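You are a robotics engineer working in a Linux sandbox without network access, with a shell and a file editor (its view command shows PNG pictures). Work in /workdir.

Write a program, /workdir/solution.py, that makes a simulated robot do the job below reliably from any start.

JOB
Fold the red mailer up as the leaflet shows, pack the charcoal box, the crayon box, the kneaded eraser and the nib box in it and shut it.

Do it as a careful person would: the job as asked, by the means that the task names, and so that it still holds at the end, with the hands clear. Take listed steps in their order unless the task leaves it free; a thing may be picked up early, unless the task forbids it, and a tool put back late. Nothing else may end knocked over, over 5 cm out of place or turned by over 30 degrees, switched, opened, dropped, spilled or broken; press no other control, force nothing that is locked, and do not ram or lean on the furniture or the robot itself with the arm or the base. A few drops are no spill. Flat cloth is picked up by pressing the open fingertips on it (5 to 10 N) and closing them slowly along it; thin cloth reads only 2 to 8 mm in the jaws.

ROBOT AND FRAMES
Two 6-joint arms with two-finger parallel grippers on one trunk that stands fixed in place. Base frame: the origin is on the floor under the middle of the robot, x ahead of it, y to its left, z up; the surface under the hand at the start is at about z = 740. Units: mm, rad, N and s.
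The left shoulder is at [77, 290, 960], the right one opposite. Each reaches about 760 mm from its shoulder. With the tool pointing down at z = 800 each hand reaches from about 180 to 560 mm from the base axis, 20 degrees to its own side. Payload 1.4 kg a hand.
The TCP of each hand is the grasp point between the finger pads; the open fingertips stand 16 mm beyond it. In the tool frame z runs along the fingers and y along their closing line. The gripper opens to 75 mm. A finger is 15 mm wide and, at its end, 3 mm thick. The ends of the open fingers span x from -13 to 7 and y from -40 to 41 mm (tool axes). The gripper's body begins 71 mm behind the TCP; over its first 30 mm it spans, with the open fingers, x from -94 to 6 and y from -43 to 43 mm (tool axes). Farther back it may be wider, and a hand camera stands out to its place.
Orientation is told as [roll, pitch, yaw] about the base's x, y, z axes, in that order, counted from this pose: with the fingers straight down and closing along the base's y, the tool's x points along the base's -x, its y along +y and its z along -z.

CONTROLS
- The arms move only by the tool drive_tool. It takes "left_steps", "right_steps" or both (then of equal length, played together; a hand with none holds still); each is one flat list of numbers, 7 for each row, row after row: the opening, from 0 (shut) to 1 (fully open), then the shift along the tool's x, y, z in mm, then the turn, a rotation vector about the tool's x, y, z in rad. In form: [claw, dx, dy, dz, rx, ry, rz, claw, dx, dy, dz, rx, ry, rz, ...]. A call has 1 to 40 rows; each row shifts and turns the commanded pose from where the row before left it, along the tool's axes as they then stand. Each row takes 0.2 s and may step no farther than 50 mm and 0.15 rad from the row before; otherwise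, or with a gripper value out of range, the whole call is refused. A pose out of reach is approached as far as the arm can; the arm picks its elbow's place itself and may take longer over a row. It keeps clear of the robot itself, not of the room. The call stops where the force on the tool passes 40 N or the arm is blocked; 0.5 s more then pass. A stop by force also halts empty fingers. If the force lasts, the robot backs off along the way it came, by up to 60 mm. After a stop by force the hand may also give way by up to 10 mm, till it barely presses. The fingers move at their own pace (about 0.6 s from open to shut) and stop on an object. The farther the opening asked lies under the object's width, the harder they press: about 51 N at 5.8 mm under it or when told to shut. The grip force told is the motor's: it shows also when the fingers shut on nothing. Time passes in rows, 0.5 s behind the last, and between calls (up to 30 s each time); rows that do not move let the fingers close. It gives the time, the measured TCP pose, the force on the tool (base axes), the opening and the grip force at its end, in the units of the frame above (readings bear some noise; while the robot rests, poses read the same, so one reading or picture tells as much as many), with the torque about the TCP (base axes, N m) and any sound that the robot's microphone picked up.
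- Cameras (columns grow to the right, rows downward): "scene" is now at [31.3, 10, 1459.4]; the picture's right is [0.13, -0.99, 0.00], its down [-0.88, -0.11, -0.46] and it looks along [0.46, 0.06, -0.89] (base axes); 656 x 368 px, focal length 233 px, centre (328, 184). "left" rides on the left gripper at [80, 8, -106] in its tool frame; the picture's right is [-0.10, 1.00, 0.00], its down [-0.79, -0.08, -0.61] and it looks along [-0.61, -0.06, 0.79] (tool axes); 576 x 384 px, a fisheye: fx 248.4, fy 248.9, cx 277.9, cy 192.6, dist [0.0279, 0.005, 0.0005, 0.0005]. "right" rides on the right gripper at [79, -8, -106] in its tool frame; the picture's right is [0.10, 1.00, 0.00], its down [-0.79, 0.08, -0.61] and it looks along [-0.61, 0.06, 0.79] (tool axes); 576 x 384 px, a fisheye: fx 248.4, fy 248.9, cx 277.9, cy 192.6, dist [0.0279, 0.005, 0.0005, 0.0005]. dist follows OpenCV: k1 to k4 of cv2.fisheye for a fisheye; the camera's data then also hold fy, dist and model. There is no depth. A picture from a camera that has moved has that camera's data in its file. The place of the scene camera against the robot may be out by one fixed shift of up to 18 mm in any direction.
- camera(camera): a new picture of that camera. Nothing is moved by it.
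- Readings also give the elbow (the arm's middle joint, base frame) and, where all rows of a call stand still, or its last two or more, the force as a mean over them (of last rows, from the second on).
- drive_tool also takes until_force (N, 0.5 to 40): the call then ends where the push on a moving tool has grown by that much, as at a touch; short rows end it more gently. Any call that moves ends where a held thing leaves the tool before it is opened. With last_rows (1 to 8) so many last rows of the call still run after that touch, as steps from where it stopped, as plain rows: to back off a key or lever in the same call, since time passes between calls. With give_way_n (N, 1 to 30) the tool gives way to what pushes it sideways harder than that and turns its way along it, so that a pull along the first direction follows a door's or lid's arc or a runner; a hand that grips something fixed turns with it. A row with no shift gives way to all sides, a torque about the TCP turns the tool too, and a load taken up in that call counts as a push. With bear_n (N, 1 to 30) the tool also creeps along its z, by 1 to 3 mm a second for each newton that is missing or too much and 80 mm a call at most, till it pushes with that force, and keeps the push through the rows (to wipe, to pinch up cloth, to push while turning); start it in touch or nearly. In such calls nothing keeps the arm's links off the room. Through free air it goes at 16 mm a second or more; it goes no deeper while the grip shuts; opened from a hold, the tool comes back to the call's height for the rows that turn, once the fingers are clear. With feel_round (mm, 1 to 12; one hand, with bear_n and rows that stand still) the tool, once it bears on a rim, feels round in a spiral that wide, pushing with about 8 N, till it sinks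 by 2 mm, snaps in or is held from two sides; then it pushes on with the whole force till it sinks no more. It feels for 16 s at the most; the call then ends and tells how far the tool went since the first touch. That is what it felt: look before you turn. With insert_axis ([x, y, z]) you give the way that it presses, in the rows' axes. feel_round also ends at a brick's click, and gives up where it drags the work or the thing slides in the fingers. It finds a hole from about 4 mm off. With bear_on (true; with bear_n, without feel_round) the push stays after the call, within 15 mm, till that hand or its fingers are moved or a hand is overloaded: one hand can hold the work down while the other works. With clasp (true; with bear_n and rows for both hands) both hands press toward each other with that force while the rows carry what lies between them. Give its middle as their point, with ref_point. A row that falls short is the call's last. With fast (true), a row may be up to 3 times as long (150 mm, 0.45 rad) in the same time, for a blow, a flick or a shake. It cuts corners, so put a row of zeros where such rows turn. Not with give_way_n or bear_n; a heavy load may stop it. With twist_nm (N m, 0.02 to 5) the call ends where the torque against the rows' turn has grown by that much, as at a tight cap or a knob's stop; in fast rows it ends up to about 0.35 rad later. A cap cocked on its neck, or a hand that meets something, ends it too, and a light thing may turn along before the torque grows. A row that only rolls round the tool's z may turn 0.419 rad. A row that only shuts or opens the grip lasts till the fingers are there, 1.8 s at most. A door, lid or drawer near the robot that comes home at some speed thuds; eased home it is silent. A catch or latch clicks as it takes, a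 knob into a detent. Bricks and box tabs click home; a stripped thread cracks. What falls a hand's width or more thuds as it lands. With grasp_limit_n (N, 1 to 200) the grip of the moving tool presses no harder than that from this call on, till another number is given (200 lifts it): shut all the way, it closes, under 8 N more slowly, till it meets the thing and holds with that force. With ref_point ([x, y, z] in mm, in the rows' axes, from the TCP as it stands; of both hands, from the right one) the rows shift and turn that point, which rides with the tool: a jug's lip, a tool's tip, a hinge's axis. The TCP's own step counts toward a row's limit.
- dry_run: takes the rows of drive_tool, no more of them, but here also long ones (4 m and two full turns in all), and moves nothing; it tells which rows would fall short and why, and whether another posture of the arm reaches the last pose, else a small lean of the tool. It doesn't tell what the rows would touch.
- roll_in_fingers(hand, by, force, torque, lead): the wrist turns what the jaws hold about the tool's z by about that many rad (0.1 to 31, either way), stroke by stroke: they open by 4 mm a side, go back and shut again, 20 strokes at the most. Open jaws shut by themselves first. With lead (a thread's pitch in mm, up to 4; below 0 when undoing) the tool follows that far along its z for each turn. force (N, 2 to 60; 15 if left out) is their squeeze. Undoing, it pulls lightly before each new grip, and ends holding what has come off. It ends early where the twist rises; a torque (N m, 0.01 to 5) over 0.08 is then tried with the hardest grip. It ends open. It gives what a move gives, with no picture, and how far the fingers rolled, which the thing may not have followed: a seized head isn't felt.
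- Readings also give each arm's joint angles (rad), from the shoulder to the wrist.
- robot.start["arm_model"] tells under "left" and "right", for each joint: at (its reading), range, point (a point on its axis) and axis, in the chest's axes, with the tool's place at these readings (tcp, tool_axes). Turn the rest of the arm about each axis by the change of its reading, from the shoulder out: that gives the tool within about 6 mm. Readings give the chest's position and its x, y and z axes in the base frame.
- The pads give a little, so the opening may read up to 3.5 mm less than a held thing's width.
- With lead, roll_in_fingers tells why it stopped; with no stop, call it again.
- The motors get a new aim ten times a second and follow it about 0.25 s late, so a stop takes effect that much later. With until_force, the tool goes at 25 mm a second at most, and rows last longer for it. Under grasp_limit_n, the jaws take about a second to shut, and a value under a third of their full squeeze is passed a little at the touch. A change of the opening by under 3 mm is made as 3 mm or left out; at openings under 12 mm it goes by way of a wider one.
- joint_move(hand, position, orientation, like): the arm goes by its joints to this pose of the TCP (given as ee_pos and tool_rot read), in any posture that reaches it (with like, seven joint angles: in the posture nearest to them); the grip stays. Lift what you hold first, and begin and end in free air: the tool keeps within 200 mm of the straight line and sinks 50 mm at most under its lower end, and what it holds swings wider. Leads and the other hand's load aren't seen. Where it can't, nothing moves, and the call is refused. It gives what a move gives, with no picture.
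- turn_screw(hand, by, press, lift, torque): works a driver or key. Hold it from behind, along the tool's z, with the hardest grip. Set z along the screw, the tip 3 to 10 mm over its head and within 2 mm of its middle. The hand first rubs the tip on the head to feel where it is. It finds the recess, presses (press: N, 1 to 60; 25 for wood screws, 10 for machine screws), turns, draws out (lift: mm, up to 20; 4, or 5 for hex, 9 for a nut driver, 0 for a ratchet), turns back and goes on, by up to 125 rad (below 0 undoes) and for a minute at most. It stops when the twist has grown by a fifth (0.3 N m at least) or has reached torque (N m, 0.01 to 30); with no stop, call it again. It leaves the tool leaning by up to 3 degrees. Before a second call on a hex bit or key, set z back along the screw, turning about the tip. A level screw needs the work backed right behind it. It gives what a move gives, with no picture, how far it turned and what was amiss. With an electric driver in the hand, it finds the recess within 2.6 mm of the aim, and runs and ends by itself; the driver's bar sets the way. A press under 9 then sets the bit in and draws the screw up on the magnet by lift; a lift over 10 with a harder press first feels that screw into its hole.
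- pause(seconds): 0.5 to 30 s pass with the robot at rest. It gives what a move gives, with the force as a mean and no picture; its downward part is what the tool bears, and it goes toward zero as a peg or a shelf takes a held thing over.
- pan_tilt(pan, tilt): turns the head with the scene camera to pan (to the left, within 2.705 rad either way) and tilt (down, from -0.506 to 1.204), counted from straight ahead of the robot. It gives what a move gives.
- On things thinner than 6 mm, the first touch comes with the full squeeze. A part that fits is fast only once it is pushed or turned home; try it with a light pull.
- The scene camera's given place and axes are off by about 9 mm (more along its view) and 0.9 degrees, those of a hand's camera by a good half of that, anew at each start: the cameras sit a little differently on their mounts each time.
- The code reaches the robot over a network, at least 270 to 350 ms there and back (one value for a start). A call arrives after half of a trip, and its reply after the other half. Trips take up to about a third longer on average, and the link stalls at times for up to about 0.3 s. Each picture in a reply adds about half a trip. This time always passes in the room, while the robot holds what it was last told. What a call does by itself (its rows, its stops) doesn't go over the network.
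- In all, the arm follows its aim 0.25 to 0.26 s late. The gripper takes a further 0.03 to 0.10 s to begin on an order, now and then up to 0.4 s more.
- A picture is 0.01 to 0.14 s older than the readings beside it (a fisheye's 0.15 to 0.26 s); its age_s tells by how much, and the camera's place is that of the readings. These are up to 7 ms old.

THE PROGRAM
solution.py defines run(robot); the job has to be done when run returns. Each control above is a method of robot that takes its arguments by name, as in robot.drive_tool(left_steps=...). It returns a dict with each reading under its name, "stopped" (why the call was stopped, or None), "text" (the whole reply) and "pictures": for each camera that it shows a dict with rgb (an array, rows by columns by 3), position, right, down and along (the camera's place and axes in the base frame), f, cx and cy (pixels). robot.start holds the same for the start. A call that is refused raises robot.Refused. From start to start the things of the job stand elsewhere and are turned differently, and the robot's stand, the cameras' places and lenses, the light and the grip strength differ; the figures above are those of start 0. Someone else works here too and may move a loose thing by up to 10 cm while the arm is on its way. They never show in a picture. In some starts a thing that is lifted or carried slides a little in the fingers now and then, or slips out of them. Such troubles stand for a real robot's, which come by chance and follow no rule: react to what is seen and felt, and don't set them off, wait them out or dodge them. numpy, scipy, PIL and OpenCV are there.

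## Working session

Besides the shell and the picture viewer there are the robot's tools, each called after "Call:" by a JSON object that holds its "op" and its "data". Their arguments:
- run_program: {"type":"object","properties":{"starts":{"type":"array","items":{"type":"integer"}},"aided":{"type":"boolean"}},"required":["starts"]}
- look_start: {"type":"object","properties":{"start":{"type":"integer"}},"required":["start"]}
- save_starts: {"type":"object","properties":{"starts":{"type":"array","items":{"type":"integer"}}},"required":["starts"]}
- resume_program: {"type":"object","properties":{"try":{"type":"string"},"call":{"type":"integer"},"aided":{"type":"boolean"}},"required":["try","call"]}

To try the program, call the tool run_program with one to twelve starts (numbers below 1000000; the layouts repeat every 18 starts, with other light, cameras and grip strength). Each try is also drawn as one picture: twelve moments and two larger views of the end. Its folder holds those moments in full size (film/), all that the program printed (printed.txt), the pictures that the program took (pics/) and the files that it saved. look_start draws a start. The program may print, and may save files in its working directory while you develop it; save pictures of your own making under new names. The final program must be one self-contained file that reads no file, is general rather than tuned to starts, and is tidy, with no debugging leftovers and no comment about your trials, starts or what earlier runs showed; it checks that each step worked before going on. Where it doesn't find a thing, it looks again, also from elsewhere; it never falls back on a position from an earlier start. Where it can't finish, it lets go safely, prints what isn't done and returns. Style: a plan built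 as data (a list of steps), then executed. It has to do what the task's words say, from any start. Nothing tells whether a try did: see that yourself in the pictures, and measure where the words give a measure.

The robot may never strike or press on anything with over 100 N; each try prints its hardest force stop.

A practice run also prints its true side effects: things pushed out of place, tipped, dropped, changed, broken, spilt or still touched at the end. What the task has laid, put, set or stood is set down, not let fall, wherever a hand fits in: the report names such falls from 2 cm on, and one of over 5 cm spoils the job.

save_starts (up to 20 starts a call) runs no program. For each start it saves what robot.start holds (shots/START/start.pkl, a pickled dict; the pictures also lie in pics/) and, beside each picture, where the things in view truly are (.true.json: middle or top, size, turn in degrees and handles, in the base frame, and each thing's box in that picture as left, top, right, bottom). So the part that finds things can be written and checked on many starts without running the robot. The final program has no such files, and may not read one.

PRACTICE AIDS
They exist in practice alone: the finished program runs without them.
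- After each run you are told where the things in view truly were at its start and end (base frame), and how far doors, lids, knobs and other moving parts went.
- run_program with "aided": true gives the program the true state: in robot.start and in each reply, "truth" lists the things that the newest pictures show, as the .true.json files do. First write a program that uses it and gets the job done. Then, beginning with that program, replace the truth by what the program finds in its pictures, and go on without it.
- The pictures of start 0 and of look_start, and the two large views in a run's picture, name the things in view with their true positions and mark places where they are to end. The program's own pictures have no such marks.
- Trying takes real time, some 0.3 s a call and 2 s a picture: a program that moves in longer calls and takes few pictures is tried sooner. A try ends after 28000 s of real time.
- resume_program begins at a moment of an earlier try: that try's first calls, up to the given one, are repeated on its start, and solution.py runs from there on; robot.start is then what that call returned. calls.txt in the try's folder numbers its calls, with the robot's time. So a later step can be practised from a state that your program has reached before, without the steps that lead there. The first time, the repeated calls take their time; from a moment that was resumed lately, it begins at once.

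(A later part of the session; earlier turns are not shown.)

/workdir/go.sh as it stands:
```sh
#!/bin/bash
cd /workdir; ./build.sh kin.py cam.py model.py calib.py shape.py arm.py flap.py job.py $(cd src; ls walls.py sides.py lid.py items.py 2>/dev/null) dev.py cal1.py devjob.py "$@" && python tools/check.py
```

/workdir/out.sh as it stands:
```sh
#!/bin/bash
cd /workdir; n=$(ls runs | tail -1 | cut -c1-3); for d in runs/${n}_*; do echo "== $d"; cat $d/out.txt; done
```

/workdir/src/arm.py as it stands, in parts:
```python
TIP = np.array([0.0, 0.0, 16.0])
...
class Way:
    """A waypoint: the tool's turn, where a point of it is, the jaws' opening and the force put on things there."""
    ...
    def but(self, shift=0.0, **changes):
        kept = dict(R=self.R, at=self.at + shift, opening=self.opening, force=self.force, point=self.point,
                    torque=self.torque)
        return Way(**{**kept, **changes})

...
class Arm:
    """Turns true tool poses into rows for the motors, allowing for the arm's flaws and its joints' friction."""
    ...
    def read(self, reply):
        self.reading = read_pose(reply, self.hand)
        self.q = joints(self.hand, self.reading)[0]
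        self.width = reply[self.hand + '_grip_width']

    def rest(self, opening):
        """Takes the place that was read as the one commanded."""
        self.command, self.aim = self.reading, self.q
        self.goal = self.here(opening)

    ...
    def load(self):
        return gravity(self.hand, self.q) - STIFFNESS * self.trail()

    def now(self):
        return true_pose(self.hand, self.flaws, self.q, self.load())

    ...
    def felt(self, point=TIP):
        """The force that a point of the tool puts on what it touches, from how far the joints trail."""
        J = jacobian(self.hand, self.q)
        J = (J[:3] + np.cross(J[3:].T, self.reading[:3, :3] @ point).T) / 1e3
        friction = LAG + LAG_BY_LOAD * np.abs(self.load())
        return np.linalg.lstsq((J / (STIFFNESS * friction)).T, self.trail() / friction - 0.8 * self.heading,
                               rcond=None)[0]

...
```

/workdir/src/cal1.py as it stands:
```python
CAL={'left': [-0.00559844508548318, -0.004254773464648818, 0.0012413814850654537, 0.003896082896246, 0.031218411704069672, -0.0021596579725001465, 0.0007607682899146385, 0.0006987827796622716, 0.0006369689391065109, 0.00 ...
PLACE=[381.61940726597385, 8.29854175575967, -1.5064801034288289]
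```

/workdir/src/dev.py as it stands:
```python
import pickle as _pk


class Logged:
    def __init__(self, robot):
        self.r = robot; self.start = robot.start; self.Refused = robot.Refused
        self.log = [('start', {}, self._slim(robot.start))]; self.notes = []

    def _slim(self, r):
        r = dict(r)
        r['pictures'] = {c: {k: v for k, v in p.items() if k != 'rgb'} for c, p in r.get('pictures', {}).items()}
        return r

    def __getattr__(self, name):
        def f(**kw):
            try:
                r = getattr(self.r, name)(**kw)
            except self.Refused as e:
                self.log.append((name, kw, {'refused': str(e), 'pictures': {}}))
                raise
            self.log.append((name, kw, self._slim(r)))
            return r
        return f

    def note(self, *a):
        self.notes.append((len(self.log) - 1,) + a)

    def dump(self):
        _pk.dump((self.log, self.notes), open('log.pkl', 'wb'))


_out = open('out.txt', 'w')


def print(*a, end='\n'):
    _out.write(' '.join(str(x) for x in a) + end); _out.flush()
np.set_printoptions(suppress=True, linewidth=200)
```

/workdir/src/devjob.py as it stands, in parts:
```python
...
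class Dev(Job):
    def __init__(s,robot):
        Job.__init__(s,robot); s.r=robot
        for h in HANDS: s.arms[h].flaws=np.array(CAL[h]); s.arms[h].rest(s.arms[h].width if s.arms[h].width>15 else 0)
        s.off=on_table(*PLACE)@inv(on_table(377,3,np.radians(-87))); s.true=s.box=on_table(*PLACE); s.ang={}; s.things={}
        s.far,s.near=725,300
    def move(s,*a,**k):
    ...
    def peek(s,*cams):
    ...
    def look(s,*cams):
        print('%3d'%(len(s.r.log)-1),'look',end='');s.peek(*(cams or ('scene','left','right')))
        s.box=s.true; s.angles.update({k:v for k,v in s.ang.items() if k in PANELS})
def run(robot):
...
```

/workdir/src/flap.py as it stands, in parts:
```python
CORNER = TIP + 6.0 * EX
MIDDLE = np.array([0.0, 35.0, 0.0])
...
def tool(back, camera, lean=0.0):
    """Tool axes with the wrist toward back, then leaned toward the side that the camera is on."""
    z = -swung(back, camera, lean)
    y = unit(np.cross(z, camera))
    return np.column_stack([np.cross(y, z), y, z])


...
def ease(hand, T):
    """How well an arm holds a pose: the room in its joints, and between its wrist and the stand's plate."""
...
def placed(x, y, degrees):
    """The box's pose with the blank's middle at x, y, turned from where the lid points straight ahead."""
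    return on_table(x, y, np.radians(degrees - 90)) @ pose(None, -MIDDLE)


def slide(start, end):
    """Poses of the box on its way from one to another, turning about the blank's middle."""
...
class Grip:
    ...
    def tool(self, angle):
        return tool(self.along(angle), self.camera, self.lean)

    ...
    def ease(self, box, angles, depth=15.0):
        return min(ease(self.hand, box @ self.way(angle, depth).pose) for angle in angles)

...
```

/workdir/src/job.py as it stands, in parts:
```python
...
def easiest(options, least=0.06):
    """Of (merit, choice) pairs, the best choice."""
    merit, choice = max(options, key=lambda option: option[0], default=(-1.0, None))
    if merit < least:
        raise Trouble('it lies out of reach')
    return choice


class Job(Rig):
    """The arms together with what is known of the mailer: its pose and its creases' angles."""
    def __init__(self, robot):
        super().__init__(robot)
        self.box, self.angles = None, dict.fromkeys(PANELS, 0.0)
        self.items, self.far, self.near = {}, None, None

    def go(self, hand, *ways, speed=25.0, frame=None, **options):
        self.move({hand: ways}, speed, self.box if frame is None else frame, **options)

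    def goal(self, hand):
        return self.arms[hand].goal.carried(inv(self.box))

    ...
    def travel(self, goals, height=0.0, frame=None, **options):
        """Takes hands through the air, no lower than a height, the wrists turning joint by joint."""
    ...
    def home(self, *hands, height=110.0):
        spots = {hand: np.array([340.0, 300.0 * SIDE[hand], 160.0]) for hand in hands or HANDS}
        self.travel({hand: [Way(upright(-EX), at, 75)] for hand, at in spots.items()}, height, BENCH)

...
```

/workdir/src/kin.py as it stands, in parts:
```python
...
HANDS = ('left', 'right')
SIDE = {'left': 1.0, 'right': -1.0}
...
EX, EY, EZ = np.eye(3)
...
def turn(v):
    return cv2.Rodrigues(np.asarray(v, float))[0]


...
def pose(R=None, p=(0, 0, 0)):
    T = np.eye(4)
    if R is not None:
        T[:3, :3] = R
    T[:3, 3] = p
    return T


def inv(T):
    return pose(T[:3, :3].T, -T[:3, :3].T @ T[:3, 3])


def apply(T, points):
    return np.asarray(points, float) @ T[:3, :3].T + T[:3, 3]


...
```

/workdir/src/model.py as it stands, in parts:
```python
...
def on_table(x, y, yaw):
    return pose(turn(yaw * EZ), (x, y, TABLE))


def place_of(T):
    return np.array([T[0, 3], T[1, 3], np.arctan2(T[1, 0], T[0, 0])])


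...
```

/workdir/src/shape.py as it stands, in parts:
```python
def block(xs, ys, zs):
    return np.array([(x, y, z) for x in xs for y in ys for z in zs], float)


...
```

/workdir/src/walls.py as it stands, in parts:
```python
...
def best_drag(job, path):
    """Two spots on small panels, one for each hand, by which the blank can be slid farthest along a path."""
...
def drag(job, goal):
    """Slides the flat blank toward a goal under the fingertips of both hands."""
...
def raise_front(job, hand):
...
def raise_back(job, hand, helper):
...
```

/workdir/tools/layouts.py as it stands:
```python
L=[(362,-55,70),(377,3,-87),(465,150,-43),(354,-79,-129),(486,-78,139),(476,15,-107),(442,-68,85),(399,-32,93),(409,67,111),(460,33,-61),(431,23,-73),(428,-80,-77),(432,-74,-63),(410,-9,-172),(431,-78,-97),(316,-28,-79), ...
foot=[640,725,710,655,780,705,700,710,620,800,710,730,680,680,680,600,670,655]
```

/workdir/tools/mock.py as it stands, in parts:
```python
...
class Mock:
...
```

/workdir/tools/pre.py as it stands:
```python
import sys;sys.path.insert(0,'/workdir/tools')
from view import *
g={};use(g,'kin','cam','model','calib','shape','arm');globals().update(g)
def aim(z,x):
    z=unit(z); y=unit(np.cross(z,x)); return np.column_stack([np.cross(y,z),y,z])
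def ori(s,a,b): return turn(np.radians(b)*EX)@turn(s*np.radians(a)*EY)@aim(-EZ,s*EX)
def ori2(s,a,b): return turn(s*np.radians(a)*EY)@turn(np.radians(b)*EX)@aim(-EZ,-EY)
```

```bash
cd /workdir && cat > src/items.py <<'E'
ITEMS = {'charcoal box': (82.0, 32.0), 'kneaded eraser': (42.0, 32.0), 'nib box': (52.0, 26.0),
         'crayon box': (70.0, 30.0)}
ITEM_HEIGHT, ITEM_SQUEEZE, PACK_LEAN = 16.0, 6.0, 38.0
PADS = np.array([2.0, 0.0, 11.0])


def footprint(name, margin=0.0):
    x, y = np.array(ITEMS[name]) / 2 + margin
    return block((-x, 0, x), (-y, 0, y), [0])


def gap_to(name, place, points):
    """How far the nearest of some points is from an item."""
    half = np.r_[ITEMS[name], ITEM_HEIGHT] / 2
    return np.linalg.norm(np.maximum(np.abs(apply(inv(place), points) - half * EZ) - half, 0), axis=-1).min()


def grasps(job, name, place, leans, lengthwise=False):
    """Ways to hold an item, in its own axes, as (ease, hand, way)."""
    length, width = ITEMS[name]
    sides = [(EX, width), (-EX, width)] + [(EY, length), (-EY, length)] * (lengthwise and length < 60)
    for hand, (camera, span), lean, cant in product(HANDS, sides, leans, (0, -20, 20) if lengthwise else (0,)):
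        way = Way(turn(np.radians(cant) * camera) @ tool(EZ, camera, lean), (9.5 + abs(cant) / 5) * EZ, span + 22,
                  point=PADS)
        tips = apply(place @ way.pose, TIP + block((-8, 8), (-way.opening / 2 - 3, way.opening / 2 + 3), [0]))
        if all(gap_to(other, at, tips) > 3 for other, at in job.items.items() if other != name):
            room = min(ease(hand, place @ way.but(z * EZ).pose) for z in (0, 35))
            yield min(room, 0.5) * (1 - abs(cant) / 30), hand, way


def packable(job, name, place):
    return max((room for room, _, _ in grasps(job, name, place, [PACK_LEAN])), default=-1.0)


def in_the_way(job, name, place, margin):
    """Whether an item there lies where the blank will sweep or the hands will work."""
    corners = apply(place, footprint(name, margin))
    middles = np.array([apply(box, MIDDLE) for box in slide(job.box, job.sideways())])
    return (np.linalg.norm(corners[:, None] - middles, axis=2).min() < 228
            or ((corners[:, 0] < middles[-1, 0] + 45) & (np.abs(corners[:, 1] + 15) < 345)).any())


def parking_spot(job, name, hand, way):
    options, start = [], job.items[name][:3, 3]
    for x, y in product(np.arange(job.near + 30, job.far - 60, 20), np.arange(-400, job.leftmost + 1, 20)):
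        for yaw in np.radians([0, -30 * np.sign(y)]) if y * SIDE[hand] > 200 else ():
            spot = on_table(x, y, yaw + np.pi * (way.R[0, 0] > 0.5))
            if in_the_way(job, name, spot, 10) or any(gap_to(other, at, apply(spot, footprint(name))) < 35
                                                      for other, at in job.items.items() if other != name):
                continue
            room = min(ease(hand, spot @ way.pose), packable(job, name, spot), 0.35)
            options.append((room - np.linalg.norm(spot[:3, 3] - start) / 3000, spot))
    return easiest(options)


def pick(job, name, hand, way, lift):
    """Takes an item off the table, after a look at it from just above; tells whether it is held."""
    for _ in range(3):
        was = job.items[name]
        job.travel({hand: [way.but(45 * EZ, opening=75)]}, job.clear_height(), was)
        job.find(name, hand)
        if np.abs(apply(was, footprint(name)) - apply(job.items[name], footprint(name))).max() < 15:
            break
    place = job.items[name]
    job.go(hand, way.but(22 * EZ), way, way, speed=10, frame=place)
    job.go(hand, *[way.but(opening=0)] * 6, frame=place, grasp_limit_n=ITEM_SQUEEZE)
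    job.go(hand, way.but(lift * EZ, opening=0), speed=15, frame=place)
    return holds(job, hand)


def holds(job, hand):
    return job.arms[hand].width > 18


def set_down(job, hand, way, place, spare, away):
    job.go(hand, way.but(6 * EZ, opening=0), way.but(-EZ, opening=0), way.but(-EZ, opening=0), speed=6, frame=place)
    opened = way.but(opening=job.arms[hand].width + spare)
    job.go(hand, opened, opened, opened.but(0.25 * away), opened.but(away), speed=15, frame=place, grasp_limit_n=200)


def park(job, name):
    hand, way = easiest((room - abs(way.R[2, 0] - 0.5) / 20, (hand, way))
                        for room, hand, way in grasps(job, name, job.items[name], (0, 20, 35, 47), True))
    spot = parking_spot(job, name, hand, way)
    if pick(job, name, hand, way, 22):
        job.travel({hand: [way.but(22 * EZ, opening=0)]}, 0, spot)
        job.items[name] = spot
    set_down(job, hand, way, job.items[name], 22, 50 * EZ)
E
python - <<'E'
s=open('/workdir/src/job.py').read()
s=s.replace("        self.items, self.far, self.near = {}, None, None\n","""        self.items, self.far, self.near, self.leftmost = {}, None, None, None

    def sideways(self):
        \"\"\"Where the long walls are raised: with the front wall to the right and the lid to the left.\"\"\"
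        return placed(min(480.0, self.far - 245), -75, 100)

    def facing(self):
        \"\"\"Where the rest is done: with the front wall toward the robot.\"\"\"
        return on_table(min(450.0, self.far - 215), 0, -np.pi / 2)

    def clear_height(self):
        return 50.0 if self.angles['front'] < 8 else 100.0
""")
open('/workdir/src/job.py','w').write(s)
s=open('/workdir/src/devjob.py').read()
s=s.replace("s.far,s.near=725,300","""s.far,s.near,s.leftmost=725,307,350
        s.items={n:s.off@on_table(x,y,np.radians(a)) for n,(x,y,a) in zip(ITEMS,((542,316,-117),(378,283,107),(585,-254,97),(357,-305,-44)))}
    def find(s,name,h):
        if hasattr(s,'mock'): return
        print('%3d'%(len(s.r.log)-1),'find',name,end='');s.peek(h);print((place_of(inv(s.items[name])@s.things[name])*[1,1,57.3]).round(0));s.items[name]=s.things[name]""")
open('/workdir/src/devjob.py','w').write(s)
E
cat > src/m4.py <<'E'
def main(job):
    for name in ITEMS:
        if in_the_way(job,name,job.items[name],0) or packable(job,name,job.items[name])<.2: park(job,name);job.find(name,'scene');print(place_of(job.items[name]))
    for i in range(2):
        drag(job,job.sideways());job.look('scene')
        if len(slide(job.box,job.sideways()))<2: break
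    job.home('left')
    for i in range(3): raise_front(job,'right');job.look('scene','right')
    for i in range(3): raise_back(job,'left','right');job.look('scene','left')
E
./go.sh m4.py
cat > /tmp/r.py <<'E'
import sys;sys.path.insert(0,'/workdir/tools')
from pre import *
from layouts import *
use(g,'flap','job','walls','items');globals().update(g)
import time
for k,(x,y,yaw) in enumerate(L):
    j=Job(Mock(g,k));j.box=on_table(x,y,np.radians(yaw));j.far=foot[k];txt=''
    for f in glob.glob(f'/workdir/shots/{k}/pics/*.true.json'):
        d=json.load(open(f))
        for t in (d if isinstance(d,list) else d['things']):
            if t['name'] in ITEMS: j.items[t['name']]=on_table(*t['centre'][:2],np.radians(t['yaw']))
    j.near=min(x-70,foot[k]-345,*[T[0,3]-15 for T in j.items.values()]);j.leftmost=max(345,*[T[1,3] for T in j.items.values()]);t0=time.time()
    for name in list(j.items):
        if in_the_way(j,name,j.items[name],0) or packable(j,name,j.items[name])<.2:
            txt+=' | %s %s'%(name[:3],(place_of(j.items[name])*[1,1,57.3]).astype(int))
            try:
                room,hand,way=easiest((room - abs(way.R[2, 0] - 0.5) / 20, (room,hand, way)) for room, hand, way in grasps(j, name, j.items[name], (0, 20, 35, 47), True))
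                txt+=' %s %.2f'%(hand[0],room)
                j.items[name]=parking_spot(j,name,hand,way);txt+=' %s'%(place_of(j.items[name])*[1,1,57.3]).astype(int)
            except Trouble: txt+=' FAIL'
    n=0
    for i in range(6):
        try: ways,path=best_drag(j,slide(j.box,j.sideways()))
        except Trouble: txt+=' STUCK';break
        n+=1;j.box=path[-1]
        if np.allclose(j.box,j.sideways()): break
    print(k,n,txt,'%.1f'%(time.time()-t0))
E
python /tmp/r.py | sed 's/  */ /g'
```

```text
call 7 it lies out of reach {'left': array([0.15, 0.76, 1.58, 0.48, 2.31, 1.13]), 'right': array([0.52, 0.23, 1.54, 1.38, 1.56, 0.51])} ['main:988']
0 1 | cha [250 348 -70] l 0.42 [465 340 -30] | cra [ 448 -322 61] r 0.50 [ 465 -360 30] | kne [336 211 171] l 0.50 [485 240 150] | nib [ 585 -184 41] r 0.50 [ 565 -280 30] 0.8
1 2 | cha [ 542 316 -117] l 0.50 [557 340 150] | cra [ 357 -305 -44] r 0.50 [ 357 -400 0] | kne [378 283 107] l 0.50 FAIL | nib [ 585 -254 97] r 0.50 [ 557 -380 30] 1.1
2 1 | cra [671 -55 101] FAIL | nib [ 432 -204 -159] r 0.50 [ 475 -400 0] 0.3
3 2 | cha [334 308 150] l 0.50 [474 340 150] | cra [ 348 -361 146] r 0.50 [ 374 -400 180] | kne [ 543 112 -139] l 0.50 [534 220 -30] | nib [ 482 -359 24] r 0.50 [ 494 -360 0] 1.2
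4 3 | kne [657 52 -87] FAIL | nib [ 548 -340 42] r 0.50 [ 563 -360 0] 0.6
5 2 | cra [ 429 -323 6] r 0.50 [ 430 -400 0] | kne [ 482 292 -120] l 0.50 [550 300 180] | nib [ 541 -182 -127] r 0.50 [ 610 -280 -150] 1.0
6 2 | kne [582 108 13] l 0.48 [588 320 0] | nib [ 353 -383 92] r 0.50 [ 368 -400 180] 0.6
7 2 | cha [335 263 101] l 0.50 FAIL | cra [ 424 -293 94] r 0.50 [ 441 -400 180] | kne [ 520 243 -178] l 0.50 [541 240 180] 0.9
8 1 | cha [368 353 37] l 0.50 FAIL | cra [ 407 -269 60] r 0.50 [ 405 -400 0] 0.4
9 2 | cra [ 564 -234 174] r 0.50 [ 600 -300 -150] | kne [702 268 -73] l 0.14 FAIL 0.6
10 2 | cha [ 423 330 -115] l 0.50 FAIL | kne [739 170 -16] FAIL | nib [ 496 -296 31] r 0.50 [ 491 -380 30] 0.5
11 1 | cha [513 135 9] l 0.50 [594 220 0] | cra [ 339 -297 67] r 0.50 [ 374 -400 0] | kne [397 182 20] l 0.50 FAIL | nib [ 619 -235 -18] r 0.50 [ 614 -300 30] 1.0
12 1 | cha [ 323 251 -128] l 0.50 [498 340 150] | cra [ 408 -296 111] r 0.50 [ 398 -400 180] | kne [439 132 175] l 0.50 [518 220 180] | nib [ 327 -313 117] r 0.50 [ 498 -380 -150] 1.0
13 2 | cra [ 605 -222 176] r 0.50 [ 605 -280 -150] | kne [362 239 -34] l 0.50 [505 340 -30] | nib [ 453 -325 -81] r 0.50 [ 465 -380 30] 0.9
14 2 | cha [469 217 41] l 0.50 [539 220 0] | cra [ 454 -370 -86] r 0.50 [ 459 -400 0] | kne [350 185 -41] l 0.50 [499 340 -30] | nib [ 304 -336 71] r 0.50 [ 339 -400 30] 1.1
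15 1 | cra [ 289 -315 172] r 0.30 [ 376 -400 180] | nib [ 508 -176 -161] r 0.49 [ 536 -260 -150] 0.6
16 1 | cha [449 250 47] l 0.50 [489 340 -30] | cra [ 503 -308 82] r 0.41 [ 469 -400 -150] | kne [ 566 144 -131] l 0.50 [549 220 -30] | nib [ 347 -343 138] r 0.50 [ 349 -400 -150] 1.0
17 2 | cra [377 -90 -76] r 0.50 [ 380 -400 180] | nib [ 500 -186 40] r 0.50 [ 540 -300 30] 0.6
```

```bash
cd /workdir && python - <<'E'
s=open('src/items.py').read()
a=s.index("def grasps");b=s.index("def packable")
s=s[:a]+'''def grasps(job, name, place, leans, stretch=False):
    """Ways to hold an item, in its own axes, as (merit, hand, way); with stretch, also awkward ones."""
    length, width = ITEMS[name]
    sides = [(s * EX, width, length) for s in (-1, 1)] + [(s * EY, length, width) for s in (-1, 1) if stretch]
    for hand, (camera, span, depth), lean, near in product(HANDS, sides, leans, (0, 1) if stretch else (0,)):
        way = Way(tool(EZ, camera, lean), 9.5 * EZ + near * (depth / 2 - 7) * camera, min(75.0, span + 22), point=PADS)
        tips = apply(place @ way.pose, TIP + block((-8, 8), (-way.opening / 2 - 3, way.opening / 2 + 3), [0]))
        if span < 72 and all(gap_to(other, at, tips) > 3 for other, at in job.items.items() if other != name):
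            room = min(ease(hand, place @ way.but(z * EZ).pose) for z in (0, 35))
            yield min(room, 0.1 if span > 60 or near or lean > 48 else 0.4 if span > width else 0.5), hand, way


'''+s[b:]
s=s.replace("""easiest((room - abs(way.R[2, 0] - 0.5) / 20, (hand, way))
                        for room, hand, way in grasps(job, name, job.items[name], (0, 20, 35, 47), True))""","""easiest([(merit * (1 - abs(way.R[2, 0] + 0.5) / 10), (hand, way))
                         for merit, hand, way in grasps(job, name, job.items[name], (0, 20, 35, 45, 51), True)], 0.0)""")
s=s.replace("(np.abs(corners[:, 1] + 15) < 345)","(np.abs(corners[:, 1] + 35) < 305)")
open('src/items.py','w').write(s)
s=open('/tmp/r.py').read()
s=s.replace("easiest((room - abs(way.R[2, 0] - 0.5) / 20, (room,hand, way)) for room, hand, way in grasps(j, name, j.items[name], (0, 20, 35, 47), True))","easiest([(room*(1-abs(way.R[2, 0] + 0.5) / 10), (room,hand, way)) for room, hand, way in grasps(j, name, j.items[name], (0, 20, 35, 45,51), True)],-1)")
open('/tmp/r.py','w').write(s)
E
python /tmp/r.py | sed 's/  */ /g' | grep -E "FAIL|STUCK| -?0\.[012]"; ./go.sh m4.py
```

```text
2 1 | cra [671 -55 101] r 0.10 [ 595 -320 30] | nib [ 432 -204 -159] r 0.50 [ 495 -360 -150] 0.5
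4 3 | kne [657 52 -87] l 0.10 [583 280 -30] 0.6
9 2 | cra [ 564 -234 174] r 0.50 [ 600 -300 -150] | kne [702 268 -73] l 0.10 [500 340 -30] 0.6
10 2 | kne [739 170 -16] l 0.08 [611 220 -30] | nib [ 496 -296 31] r 0.50 [ 491 -380 30] 0.6
ok 54 calls 172 s
```

Call:
{"op": "run_program", "data": {"starts": [1], "aided": true}}

```text
start 1: the program ran to its end; ended at 57 s after 24 calls; force stops 0; side effects: none; picture: runs/027_start1/film.png
truly, at the start (base frame, mm): red mailer middle [377.0, 3.0, 741.0], turned -87.0 degrees; charcoal box middle [542.0, 316.0, 748.0], turned -117.0 degrees; red mailer inside top [381.0, 3.0, 743.0], turned -87.0 degrees; crayon box middle [357.0, -305.0, 748.0], turned -44.0 degrees; kneaded eraser middle [378.0, 283.0, 748.0], turned 107.0 degrees; nib box middle [585.0, -254.0, 748.0], turned 97.0 degrees; red mailer right front ear middle [306.0, -118.0, 741.0], turned to -0.0 degrees (shut 90.0, open 0.0); red mailer left front ear middle [295.0, 117.0, 741.0], turned to -0.0 degrees (shut 90.0, open 0.0); red mailer left wall top middle [370.0, 158.0, 741.0], turned to -0.0 degrees (shut 90.0, open 0.0); red mailer left inner wall middle [368.0, 187.0, 741.0], turned to 0.0 degrees (shut 90.0, open 0.0); red mailer left outer wall middle [371.0, 128.0, 741.0], turned to -0.0 degrees (shut 90.0, open 0.0); red mailer right outer wall middle [383.0, -122.0, 741.0], turned to -0.0 degrees (shut 90.0, open 0.0); red mailer right wall top middle [384.0, -152.0, 741.0], turned to -0.0 degrees (shut 90.0, open 0.0); red mailer right inner wall middle [386.0, -180.0, 741.0], turned to 0.0 degrees (shut 90.0, open 0.0); red mailer front wall middle [299.0, -1.0, 741.0], turned to 0.0 degrees (shut 90.0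, open 0.0); red mailer left back ear middle [448.0, 124.0, 741.0], turned to 0.0 degrees (shut 90.0, open 0.0)
truly, at the end (base frame, mm): red mailer middle [377.0, 3.0, 741.0], turned -87.0 degrees; charcoal box middle [542.0, 316.0, 748.0], turned -117.0 degrees; red mailer inside top [381.0, 3.0, 743.0], turned -87.0 degrees; crayon box middle [354.0, -328.0, 748.0], turned -35.0 degrees; kneaded eraser middle [375.0, 294.0, 748.0], turned 179.0 degrees; nib box middle [546.0, -372.0, 748.0], turned 30.0 degrees; red mailer left inner wall middle [368.0, 187.0, 741.0], turned to 0.0 degrees (shut 90.0, open 0.0); red mailer left wall top middle [370.0, 158.0, 741.0], turned to -0.0 degrees (shut 90.0, open 0.0); red mailer left outer wall middle [371.0, 128.0, 741.0], turned to -0.0 degrees (shut 90.0, open 0.0); red mailer right inner wall middle [386.0, -180.0, 741.0], turned to 0.0 degrees (shut 90.0, open 0.0); red mailer left back ear middle [448.0, 124.0, 741.0], turned to 0.0 degrees (shut 90.0, open 0.0); red mailer left front ear middle [295.0, 117.0, 741.0], turned to -0.0 degrees (shut 90.0, open 0.0); red mailer right wall top middle [384.0, -152.0, 741.0], turned to -0.0 degrees (shut 90.0, open 0.0); red mailer right outer wall middle [383.0, -122.0, 741.0], turned to -0.0 degrees (shut 90.0, open 0.0); red mailer left lid wing middle [527.0, 117.0, 741.0], turned to 0.0 degrees (shut 90.0, open 0.0); red mailer right front ear middle [306.0, -118.0, 741.0], turned to -0.0 degrees (shut 90.0, open 0.0)
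truly, parts that move: red mailer right front ear turns from 90 (shut) to 0 (open) degrees: -0 at the start, -0 to -0 on the way, -0 at the end; red mailer left front ear turns from 90 (shut) to 0 (open) degrees: -0 at the start, -0 to -0 on the way, -0 at the end; red mailer left wall top turns from 90 (shut) to 0 (open) degrees: -0 at the start, -0 to -0 on the way, -0 at the end; red mailer left inner wall turns from 90 (shut) to 0 (open) degrees: 0 at the start, 0 to 0 on the way, 0 at the end; red mailer left outer wall turns from 90 (shut) to 0 (open) degrees: -0 at the start, -0 to -0 on the way, -0 at the end; red mailer right outer wall turns from 90 (shut) to 0 (open) degrees: -0 at the start, -0 to -0 on the way, -0 at the end; red mailer right wall top turns from 90 (shut) to 0 (open) degrees: -0 at the start, -0 to -0 on the way, -0 at the end; red mailer right inner wall turns from 90 (shut) to 0 (open) degrees: 0 at the start, 0 to 0 on the way, 0 at the end
```

```bash
cd /workdir && ./out.sh
```

```text
== runs/027_start1
  1 find kneaded eraser  | box [ 0.  0. -0.] z 0.0 tilt 0 {}
[0. 0. 0.]
  8 find kneaded eraser  | box [ 0.  0. -0.] z 0.0 tilt 0 {}
[ 1.  1. -0.]
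[376.14033648 299.25383004   3.13609571]
 10 find nib box  | box [ 0.  0. -0.] z 0.0 tilt 0 {}
[ 0.  0. -0.]
 17 find nib box  | box [ 0.  0. -0.] z 0.0 tilt 0 {}
[-4. -3.  1.]
[ 555.09085063 -364.65408035    0.53555512]
 19 find crayon box  | box [ 0.  0. -0.] z 0.0 tilt 0 {}
[ 0.  0. -0.]
TEXT ['stopped in row 7 (right hand): the held thing left the tool; the commanded pose is now the measured one']
                                  ~~~~^^^^^^^^^^
  File "solution.py", line 750, in park
    job.travel({hand: [way.but(22 * EZ, opening=0)]}, 0, spot)
    ~~~~~~~~~~^^^^^^^^^^^^^^^^^^^^^^^^^^^^^^^^^^^^^^^^^^^^^^^^
  File "solution.py", line 648, in travel
    self.move(paths, 40.0, **options)
    ~~~~~~~~~^^^^^^^^^^^^^^^^^^^^^^^^
  File "solution.py", line 959, in move
    try: Job.move(s,*a,**k)
         ~~~~~~~~^^^^^^^^^^
  File "solution.py", line 510, in move
    raise Trouble('a move was cut short: %s' % (reply['stopped'] or 'out of reach'))
<run_path>.Trouble: a move was cut short: stopped in row 7 (right hand): the held thing left the tool; the commanded pose is now the measured one
```

```bash
cd /workdir && cat > tools/calls.py <<'E'
import sys;sys.path.insert(0,'/workdir/tools')
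from common import *
d,log,n=load(sys.argv[1]);a,b=(int(x) for x in sys.argv[2:4])
for i,(name,kw,r) in enumerate(log):
    if name=='drive_tool' and a<=i<=b: print(i,{k[:5]:(len(v)//7 if 'steps' in k else v) for k,v in kw.items()},r['time_s'],*[(r[h+'_force'],r[h+'_grip_width'],r[h+'_grasp_force']) for h in('left','right') if h+'_steps' in kw])
E
python tools/calls.py last 0 99; python tools/mont.py last 3 0.8 0:9 left,right
```

```text
1 {'left_': 18} 4.6 ([1.1, 0.6, 1.5], 75.1, 0.1)
3 {'left_': 7} 7.3 ([-0.5, -0.5, 1.2], 54.0, 0.1)
4 {'left_': 8, 'grasp': 6.0} 11.4 ([0.1, -0.2, 0.9], 31.1, 5.5)
5 {'left_': 2} 12.7 ([0.2, -0.9, -1.2], 31.1, 5.7)
6 {'left_': 16} 16.8 ([2.3, 0.9, -0.6], 31.1, 5.6)
7 {'left_': 6} 18.8 ([-2.3, 0.3, 7.5], 31.1, 5.7)
8 {'left_': 8, 'grasp': 200} 21.3 ([-0.4, -0.6, -2.0], 53.3, 0.1)
10 {'right': 14} 25.8 ([-2.9, -0.8, 0.9], 75.1, 0.1)
12 {'right': 7} 28.6 ([0.1, -0.2, 1.2], 75.1, 0.1)
13 {'right': 9, 'grasp': 6.0} 32.8 ([0.7, 0.0, 1.0], 51.4, 6.8)
14 {'right': 2} 34.1 ([-0.1, 0.1, -0.7], 51.4, 7.2)
15 {'right': 14} 37.8 ([-3.0, 0.4, -0.6], 51.4, 7.3)
16 {'right': 6} 39.9 ([-1.5, 0.4, 1.4], 51.4, 7.2)
17 {'right': 9, 'grasp': 200} 42.6 ([-2.8, -1.1, -0.7], 73.3, 0.2)
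19 {'right': 10} 46.1 ([1.9, -0.4, -0.3], 73.3, 0.1)
21 {'right': 7} 48.9 ([0.1, -0.5, 1.2], 52.2, 0.1)
22 {'right': 8, 'grasp': 6.0} 52.8 ([0.2, -0.6, 1.2], 30.0, 7.4)
23 {'right': 2} 54.0 ([-0.3, -0.6, -2.3], 30.0, 7.6)
24 {'right': 10} 56.9 ([2.3, -0.1, -1.8], 4.4, 0.0)
3
```

View /workdir/pics/t.png

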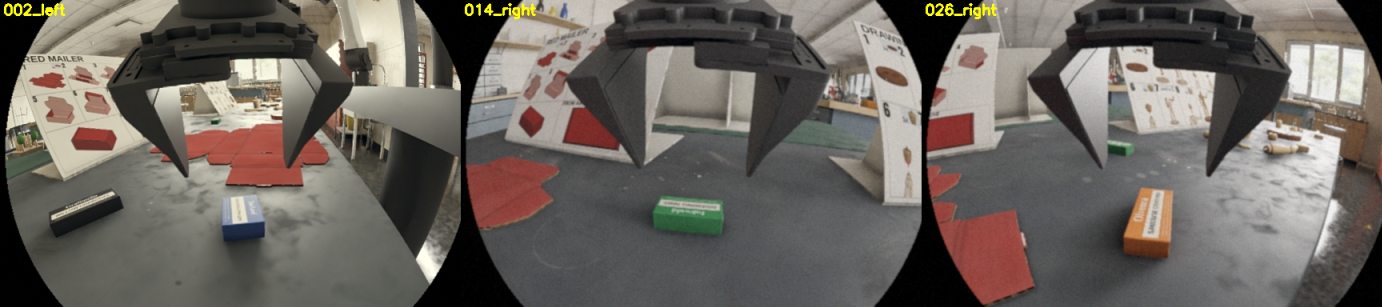

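```bash
cd /workdir && python - <<'E'
s=open('src/devjob.py').read()
s=s.replace("s.box=s.true; s.angles","s.items.update({k:v for k,v in s.things.items() if k in ITEMS}); s.box=s.true; s.angles")
open('src/devjob.py','w').write(s)
s=open('src/m4.py').read()
s=s.replace("    for name in ITEMS:","    job.go('right',job.goal('right').but(40*EZ,opening=75),grasp_limit_n=200);job.look()\n    for name in ITEMS:")
open('src/m4.py','w').write(s)
E
./go.sh m4.py
```

```text
call 1 the right hand cannot reach [ 308. -122. 1012.] {'left': array([0.47, 0.14, 1.65, 1.35, 1.58, 0.47]), 'right': array([0.51, 0.24, 1.45, 1.46, 1.56, 0.51])} ['main:986', 'go:630', 'move:959']
```

Call:
{"op": "resume_program", "data": {"try": "027_start1", "call": 24, "aided": true}}

```text
start 1: the program ran to its end; ended at 254 s after 63 calls; force stops 0; side effects: none; picture: runs/028_start1/film.png
truly, at the start (base frame, mm): red mailer middle [377.0, 3.0, 741.0], turned -87.0 degrees; charcoal box middle [542.0, 316.0, 748.0], turned -117.0 degrees; red mailer inside top [381.0, 3.0, 743.0], turned -87.0 degrees; crayon box middle [357.0, -305.0, 748.0], turned -44.0 degrees; kneaded eraser middle [378.0, 283.0, 748.0], turned 107.0 degrees; nib box middle [585.0, -254.0, 748.0], turned 97.0 degrees; red mailer right front ear middle [306.0, -118.0, 741.0], turned to -0.0 degrees (shut 90.0, open 0.0); red mailer left front ear middle [295.0, 117.0, 741.0], turned to -0.0 degrees (shut 90.0, open 0.0); red mailer left wall top middle [370.0, 158.0, 741.0], turned to -0.0 degrees (shut 90.0, open 0.0); red mailer left inner wall middle [368.0, 187.0, 741.0], turned to 0.0 degrees (shut 90.0, open 0.0); red mailer left outer wall middle [371.0, 128.0, 741.0], turned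 to -0.0 degrees (shut 90.0, open 0.0); red mailer right outer wall middle [383.0, -122.0, 741.0], turned to -0.0 degrees (shut 90.0, open 0.0); red mailer right wall top middle [384.0, -152.0, 741.0], turned to -0.0 degrees (shut 90.0, open 0.0); red mailer right inner wall middle [386.0, -180.0, 741.0], turned to 0.0 degrees (shut 90.0, open 0.0); red mailer front wall middle [299.0, -1.0, 741.0], turned to 0.0 degrees (shut 90.0, open 0.0); red mailer left back ear middle [448.0, 124.0, 741.0], turned to 0.0 degrees (shut 90.0, open 0.0)
truly, at the end (base frame, mm): red mailer middle [473.0, -122.0, 742.0], turned 5.0 degrees; charcoal box middle [542.0, 316.0, 748.0], turned -117.0 degrees; red mailer inside top [473.0, -118.0, 743.0], turned 5.0 degrees; crayon box middle [347.0, -384.0, 748.0], turned 0.0 degrees; kneaded eraser middle [375.0, 294.0, 748.0], turned 179.0 degrees; nib box middle [546.0, -372.0, 748.0], turned 30.0 degrees; red mailer tuck flap middle [454.0, 105.0, 742.0], turned to 0.1 degrees (shut 90.0, open 0.0); red mailer front wall middle [480.0, -199.0, 742.0], turned to 0.1 degrees (shut 90.0, open 0.0); red mailer left front ear middle [363.0, -208.0, 742.0], turned to 0.0 degrees (shut 90.0, open 0.0); red mailer lid middle [460.0, 32.0, 741.0], turned to 0.0 degrees (shut 90.0, open 0.0); red mailer left lid wing middle [354.0, 24.0, 742.0], turned to 0.1 degrees (shut 90.0, open 0.0); red mailer left outer wall middle [349.0, -132.0, 742.0], turned to 0.0 degrees (shut 90.0, open 0.0); red mailer left wall top middle [319.0, -135.0, 742.0], turned to 0.0 degrees (shut 90.0, open 0.0); red mailer back wall middle [466.0, -44.0, 742.0], turned to -0.0 degrees (shut 90.0, open 0.0); red mailer left inner wall middle [290.0, -137.0,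 742.0], turned to 0.0 degrees (shut 90.0, open 0.0); red mailer right lid wing middle [566.0, 42.0, 742.0], turned to 0.0 degrees (shut 90.0, open 0.0)
truly, parts that move: red mailer right front ear turns from 90 (shut) to 0 (open) degrees: -0 at the start, -0 to 0.1 on the way, 0.1 at the end; red mailer left front ear turns from 90 (shut) to 0 (open) degrees: -0 at the start, -0 to -0 on the way, 0 at the end; red mailer left wall top turns from 90 (shut) to 0 (open) degrees: -0 at the start, -0 to -0 on the way, 0 at the end; red mailer left inner wall turns from 90 (shut) to 0 (open) degrees: 0 at the start, 0 to 0 on the way, 0 at the end; red mailer left outer wall turns from 90 (shut) to 0 (open) degrees: -0 at the start, -0 to -0 on the way, 0 at the end; red mailer right outer wall turns from 90 (shut) to 0 (open) degrees: -0 at the start, -0 to -0 on the way, 0 at the end; red mailer right wall top turns from 90 (shut) to 0 (open) degrees: -0 at the start, -0 to -0 on the way, -0 at the end; red mailer right inner wall turns from 90 (shut) to 0 (open) degrees: 0 at the start, 0 to 0.1 on the way, 0 at the end
```

```bash
cd /workdir && ./out.sh
```

```text
== runs/028_start1
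  1 look  | box [ 0.  0. -0.] z 0.0 tilt 0 {}
  5 find crayon box  | box [ 0.  0. -0.] z 0.0 tilt 0 {}
[0. 0. 0.]
 12 find crayon box  | box [ 0.  0. -0.] z 0.0 tilt 0 {}
[-1.  1.  1.]
[ 356.24854714 -379.03247876    0.01195635]
 16 look  | box [-45. -10. -18.] z 1.0 tilt 0 {}
 19 look  | box [-7. -2. -4.] z 1.0 tilt 0 {}
 26 look  | box [-0.  5.  0.] z 0.0 tilt 0 {}
 33 look  | box [1. 5. 0.] z 1.0 tilt 0 {}
 40 look  | box [-1.  5.  0.] z 1.0 tilt 0 {}
 47 look  | box [ 1. -9.  0.] z 1.0 tilt 0 {}
 54 look  | box [ 0. -0.  0.] z 1.0 tilt 0 {}
 61 look  | box [-1. -5.  0.] z 1.0 tilt 0 {}
```

```bash
cd /workdir && python tools/calls.py last 20 47; cat > tools/trace.py <<'E'
import sys;sys.path.insert(0,'/workdir/tools')
from pre import *
use(g,'flap','cal1');globals().update(g)
d,log,n=load(sys.argv[1]);h=sys.argv[2];a,b=(int(x) for x in sys.argv[3:5])
arm=Arm(h,log[0][2]);arm.flaws=np.array(CAL[h]);off=on_table(*PLACE)@inv(on_table(377,3,np.radians(-87)));B=None
for i,(name,kw,r) in enumerate(log):
    for t in r.get('truth',[]):
        if t['name']=='red mailer' and name in('camera','start'): B=off@on_table(*t['centre'][:2],np.radians(t['yaw']))
    if h+'_steps' in kw:
        for row in np.reshape(kw[h+'_steps'],(-1,7)): arm.command=arm.command@pose(turn(row[4:]),row[1:4])
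        arm.read(r)
        if r['stopped']: arm.rest(0)
        if a<=i<=b: T=inv(B)@arm.now();print(i,*apply(T,[CORNER+s*arm.width/2*EY for s in(-1,1)]).round(1),'z',T[:3,2],'F',B[:3,:3].T@arm.felt(),arm.width,r[h+'_grasp_force'])
E
python tools/trace.py last right 20 27;python tools/trace.py last left 40 47; python tools/trace.py 24 left 50 63
```

```text
21 {'left_': 13} 111.6 ([0.9, -0.5, -0.7], 75.1, 0.0)
22 {'right': 11} 114.7 ([-0.2, 0.5, 2.4], 68.8, 0.1)
23 {'right': 12} 118.0 ([-4.3, -3.8, 5.5], 69.2, 1.5)
24 {'right': 12} 121.3 ([0.2, 0.1, 17.5], 68.8, 0.1)
25 {'right': 20, 'grasp': 13} 131.1 ([-0.2, 0.0, 19.1], 48.8, 0.0)
26 {'right': 15, 'grasp': 200} 135.0 ([2.8, 1.6, -0.6], 74.7, 0.0)
29 {'right': 8} 138.5 ([-0.2, 0.0, 1.4], 68.8, 0.1)
30 {'right': 12} 141.8 ([-4.9, -5.7, 6.6], 69.2, 1.6)
31 {'right': 12} 145.1 ([-0.7, 0.5, 18.7], 68.8, 0.0)
32 {'right': 20, 'grasp': 13} 154.8 ([-0.7, -0.6, 19.5], 48.8, 0.0)
33 {'right': 15, 'grasp': 200} 158.8 ([1.5, 1.4, 0.4], 74.7, 0.0)
36 {'right': 8} 162.4 ([-0.2, 0.0, 1.2], 68.8, 0.0)
37 {'right': 12} 165.7 ([-5.8, -5.4, 6.8], 68.8, 2.2)
38 {'right': 12} 169.0 ([0.2, -0.5, 19.0], 68.5, 0.1)
39 {'right': 20, 'grasp': 13} 178.7 ([-0.2, -1.3, 17.5], 49.2, 0.0)
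40 {'right': 15, 'grasp': 200} 182.6 ([1.1, 0.3, -1.5], 75.1, 0.1)
43 {'left_': 12} 186.9 ([0.5, 0.1, 2.5], 62.9, 0.0)
44 {'left_': 12} 190.2 ([-6.3, 6.7, 7.8], 63.3, 1.7)
45 {'left_': 11} 193.2 ([2.3, -1.7, 14.7], 62.5, 0.0)
46 {'left_': 20, 'grasp': 13} 202.9 ([-1.2, 1.1, 17.6], 43.3, 0.1)
47 {'left_': 15, 'grasp': 200} 206.8 ([1.5, -2.1, -0.3], 75.1, 0.0)
22 [ -42.9 -111.3    9.7] [-42.7 -43.2  19.4] z [ 0.53  0.12 -0.84] F [ 1.78  0.82 -4.11] 68.8 0.1
23 [ -46.4 -109.6    1.2] [-45.  -40.7   8.1] z [ 0.52  0.08 -0.85] F [ 3.03  4.6  -7.94] 69.2 1.5
24 [ -46.4 -107.8    3. ] [-47.7 -39.    5.4] z [ 0.54  0.04 -0.84] F [ -0.44  -2.34 -18.12] 68.8 0.1
25 [-48.7 -77.9  35.6] [-49.9 -38.8   6.4] z [ 0.53 -0.5  -0.69] F [ -0.6   -2.89 -16.04] 48.8 0.0
26 [ -48.5 -110.9   77.5] [-48.2 -37.3  64.7] z [ 0.53 -0.15 -0.83] F [ 0.46 -0.06 -1.11] 74.7 0.0
43 [-36.6 194.4  18.3] [-36.7 256.7   9.7] z [ 0.53 -0.11 -0.84] F [ 2.13 -1.13 -4.39] 62.9 0.0
44 [-38.4 193.5   6.4] [-39.1 256.4  -0. ] z [ 0.52 -0.08 -0.85] F [ 2.86 -4.97 -7.26] 63.3 1.7
45 [-39.8 184.3   3.6] [-38.1 246.7   1. ] z [ 0.53 -0.05 -0.84] F [ -0.11   2.58 -16.71] 62.5 0.0
46 [-41.  188.5   4.1] [-40.6 223.7  29.3] z [ 0.54  0.49 -0.69] F [ -0.23   3.02 -16.46] 43.3 0.1
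47 [-38.6 186.5  61.1] [-38.8 260.4  74.6] z [ 0.53  0.15 -0.83] F [ 1.3  -0.23 -3.16] 75.1 0.0
51 [-92.   65.8  17.6] [-148.4   65.8    9.6] z [ 0.13  0.42 -0.9 ] F [ 0.88  1.5  -4.49] 57.0 0.0
52 [-93.1  62.4   8.1] [-149.6   62.2    0.4] z [ 0.12  0.42 -0.9 ] F [ 1.83  2.82 -8.32] 57.0 0.0
54 [-81.9  64.1   8. ] [-138.8   63.9    0.8] z [ 0.11  0.42 -0.9 ] F [ 3.36  1.54 -5.07] 57.4 1.2
56 [-84.8  66.6   3.7] [-141.8   66.5    1.6] z [ 0.03  0.42 -0.91] F [ -1.7   0.1 -17.5] 57.0 0.3
58 [-86.5  66.7   3.7] [-141.3   66.5    1.8] z [ 0.03  0.42 -0.91] F [ -1.6    0.19 -17.6 ] 54.8 8.8
60 [-94.7  63.5   4.5] [-128.6   63.6   31.5] z [-0.57  0.42 -0.71] F [ -0.39  -0.89 -16.6 ] 43.3 5.8
62 [-88.   66.4  14.6] [-138.4   66.4   55.7] z [-0.57  0.43 -0.7 ] F [ 1.03 -0.8   0.84] 65.1 0.0
63 [-83.7  65.2  63.7] [-148.8   65.4   63.6] z [ 0.    0.42 -0.91] F [ 0.23  0.44 -0.58] 65.1 0.0
```

```bash
cd /workdir && for r in 019 020 021 022 023; do echo == $r; grep -h "front'" runs/${r}_start1/out.txt runs/${r}_start1/printed.txt 2>/dev/null | head -4 | cut -c1-230; done; grep -n "lift1" runs/02[0-3]_start1/solution.py | cut -c1-200; sed -n 44,48p runs/028_start1/calls.txt; head -12 runs/023_start1/out.txt | cut -c1-220
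```

```text
== 019
== 020
rear [  48.  -104.7    8.8] 10.4  7 -7 r [ 48.1 -50.6   1.5] goal [ 42.  -45.6   2.5] F [ -0.3  -0.8 -27.6] w 52.2  | box [-0. -1. -0.] 0 {'front': 9.9}
rear [  45.5 -101.1   17.6] 14.1  9 -15 r [ 45.6 -49.    2.9] goal [ 42.  -45.6   2.5] F [ -0.2  -0.7 -27.6] w 51.4  | box [-0. -1. -0.] 0 {'front': 18.5}
rear [ 44.4 -98.1  28.4] 10.9 11 -25 r [ 44.5 -49.4   4.9] goal [ 42.  -45.6   2.5] F [ -0.1  -0.9 -27.9] w 51.1  | box [-0. -1. -0.] 0 {'front': 28.7}
== 021
rear [  44.3 -102.8   12.3] 13.9  7 -7 r [ 44.7 -47.3   4.7] goal [ 42.  -45.6   2.5] F [ -0.8  -0.2 -22.1] w 55.1  | box [-0. -2. -0.] 0 {'front': 11.2}
rear [  44.7 -102.9   19.2] 11.2  9 -15 r [ 45.2 -49.1   4.2] goal [ 42.  -45.6   2.5] F [ -0.5  -0.7 -21.8] w 54.8  | box [-0. -2. -0.] 0 {'front': 19.5}
rear [ 44.1 -99.9  27.6] 15.6 11 -25 r [ 44.5 -52.5   3.6] goal [ 42.  -45.6   2.5] F [ -0.   -0.3 -20.4] w 49.2  | box [-0. -2. -0.] 0 {'front': 29.0}
rear [ 43.5 -94.8  35.8] 14.5 13 -36 r [ 43.9 -52.8   3.7] goal [ 42.  -45.6   2.5] F [  0.3  -0.2 -19.5] w 48.8  | box [-0. -2. -0.] 0 {'front': 39.3}
== 022
rear [ 44.1 -99.5  20.8] 9.8 17 -15 r [ 44.7 -45.8   6.1] goal [ 42.  -43.6   2.5] F [ -0.4  -1.  -23.8] w 54.4  | box [ 0.  0. -0.] 0 {'front': 19.0}
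rear [ 43.3 -92.   36.2] 8.9 19 -36 r [ 44.  -49.9   3.7] goal [ 42.  -43.6   2.5] F [  0.2  -0.5 -21.8] w 49.2  | box [ 0.  0. -0.] 0 {'front': 39.1}
rear [  42.4 -114.    61.7] 0.0 21 off r [ 42.2 -43.9  61.7] goal [ 42.  -43.6  62.5] F [ 0.4 -0.1  0.5] w 70.3  | box [ 0.  1. -0.] 0 {'front': 13.7}
 27 20 f2.0 r [  37.2 -102.8    6.4] goal [ 40. -96.   7.] F [-1.2  4.  -3.5] w 0.0  | box [ 1. -0. -0.] 0 {'front': 11.6}
== 023
runs/022_start1/solution.py:588:def lift1(x,f=14):
runs/022_start1/solution.py:603:    lift1(x,12)
44 108.0 s camera
45 111.6 s drive_tool
46 114.7 s drive_tool
47 118.0 s drive_tool
48 121.3 s drive_tool
  3 hold l [-58.5   2.5   4.3] goal [-60.  -0.   2.] F [ -0.2  -0.3 -18.5] w 0.0
rear [213.1  -8.1   4.2] 8.5  6 shut r [149.6  -7.6   6.1] goal [146.   -8.    2.5] F [ -1.9   1.7 -22.5] w 65.1  | box [ 1. -0. -0.] 0 {}
rear [191.8  -7.6  17.2] 0.2  8 -15 r [139.8  -8.4   3.6] goal [146.   -8.    2.5] F [  0.8   0.7 -18.7] w 45.5  | box [ 1. -0. -0.] 0 {}
rear [176.3 -10.5  30.4] 0.0 10 -42 r [138.2 -11.5  -2.2] goal [146.   -8.    2.5] F [  1.2   0.  -17.1] w 38.1  | box [ 1. -0. -0.] 0 {}
rear [220.8  -8.5  61.9] 0.1 13 off r [145.7  -8.4  61.5] goal [146.   -8.   62.5] F [ 0.2 -0.7  2. ] w 75.1  | box [ 1. -0. -0.] 0 {}
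rear [212.7 -10.5   1.9] 37.2 16 under r [210.5 -10.5   3.1] goal [200.2  -8.    5. ] F [-4.3  2.4 -3.9] w 0.0  | box [ 1. -0. -0.] 0 {}
rear [184.7  -7.3  32.2] 37.2 18 (12, 20, 35, 0, 28) r [182.5  -7.3  33.4] goal [187.   -8.   32.4] F [ 0.2 -1.3  3. ] w 0.0  | box [ 1. -0. -0.] 0 {}
rear [155.9  -8.3  69.6] 37.1 20 (35, 30, 34, 0, 20) r [153.6  -8.3  70.5] goal [161.8  -8.   67.4] F [ 0.4 -0.5  1. ] w 0.0  | box [ 1. -0. -0.] 0 {}
rear [108.6  -6.6  88.1] 36.6 22 (60, 45, 33, 0, 5) r [106.1  -6.6  88.4] goal [118.5  -8.   86.6] F [ 0.2 -0.7  1.1] w 0.0  | box [ 1. -0. -0.] 0 {}
rear [79.4 -8.7 81.9] 0.1 24 (80, 58, 32, 10, 0) r [67.  -9.  82.6] goal [82.3 -8.  82.8] F [ 0.1 -0.4  0.7] w 10.0  | box [ 1. -0. -0.] 0 {}
rear [ 93.8 -12.8  67.2] 0.0 26 (88, 72, 31, 35, 0) r [ 56.3 -13.6  68.6] goal [67.5 -8.  72.3] F [-0.1  0.1 -0.2] w 35.1  | box [ 1. -0. -0.] 0 {}
rear [102.4 -18.5  50.4] 0.1 28 (90, 90, 30, 44, 0) r [ 56.  -19.3  51.3] goal [63.3 -8.  60.9] F [ 0.3 -0.2  0.8] w 44.0  | box [ 1. -0. -0.] 0 {}
```

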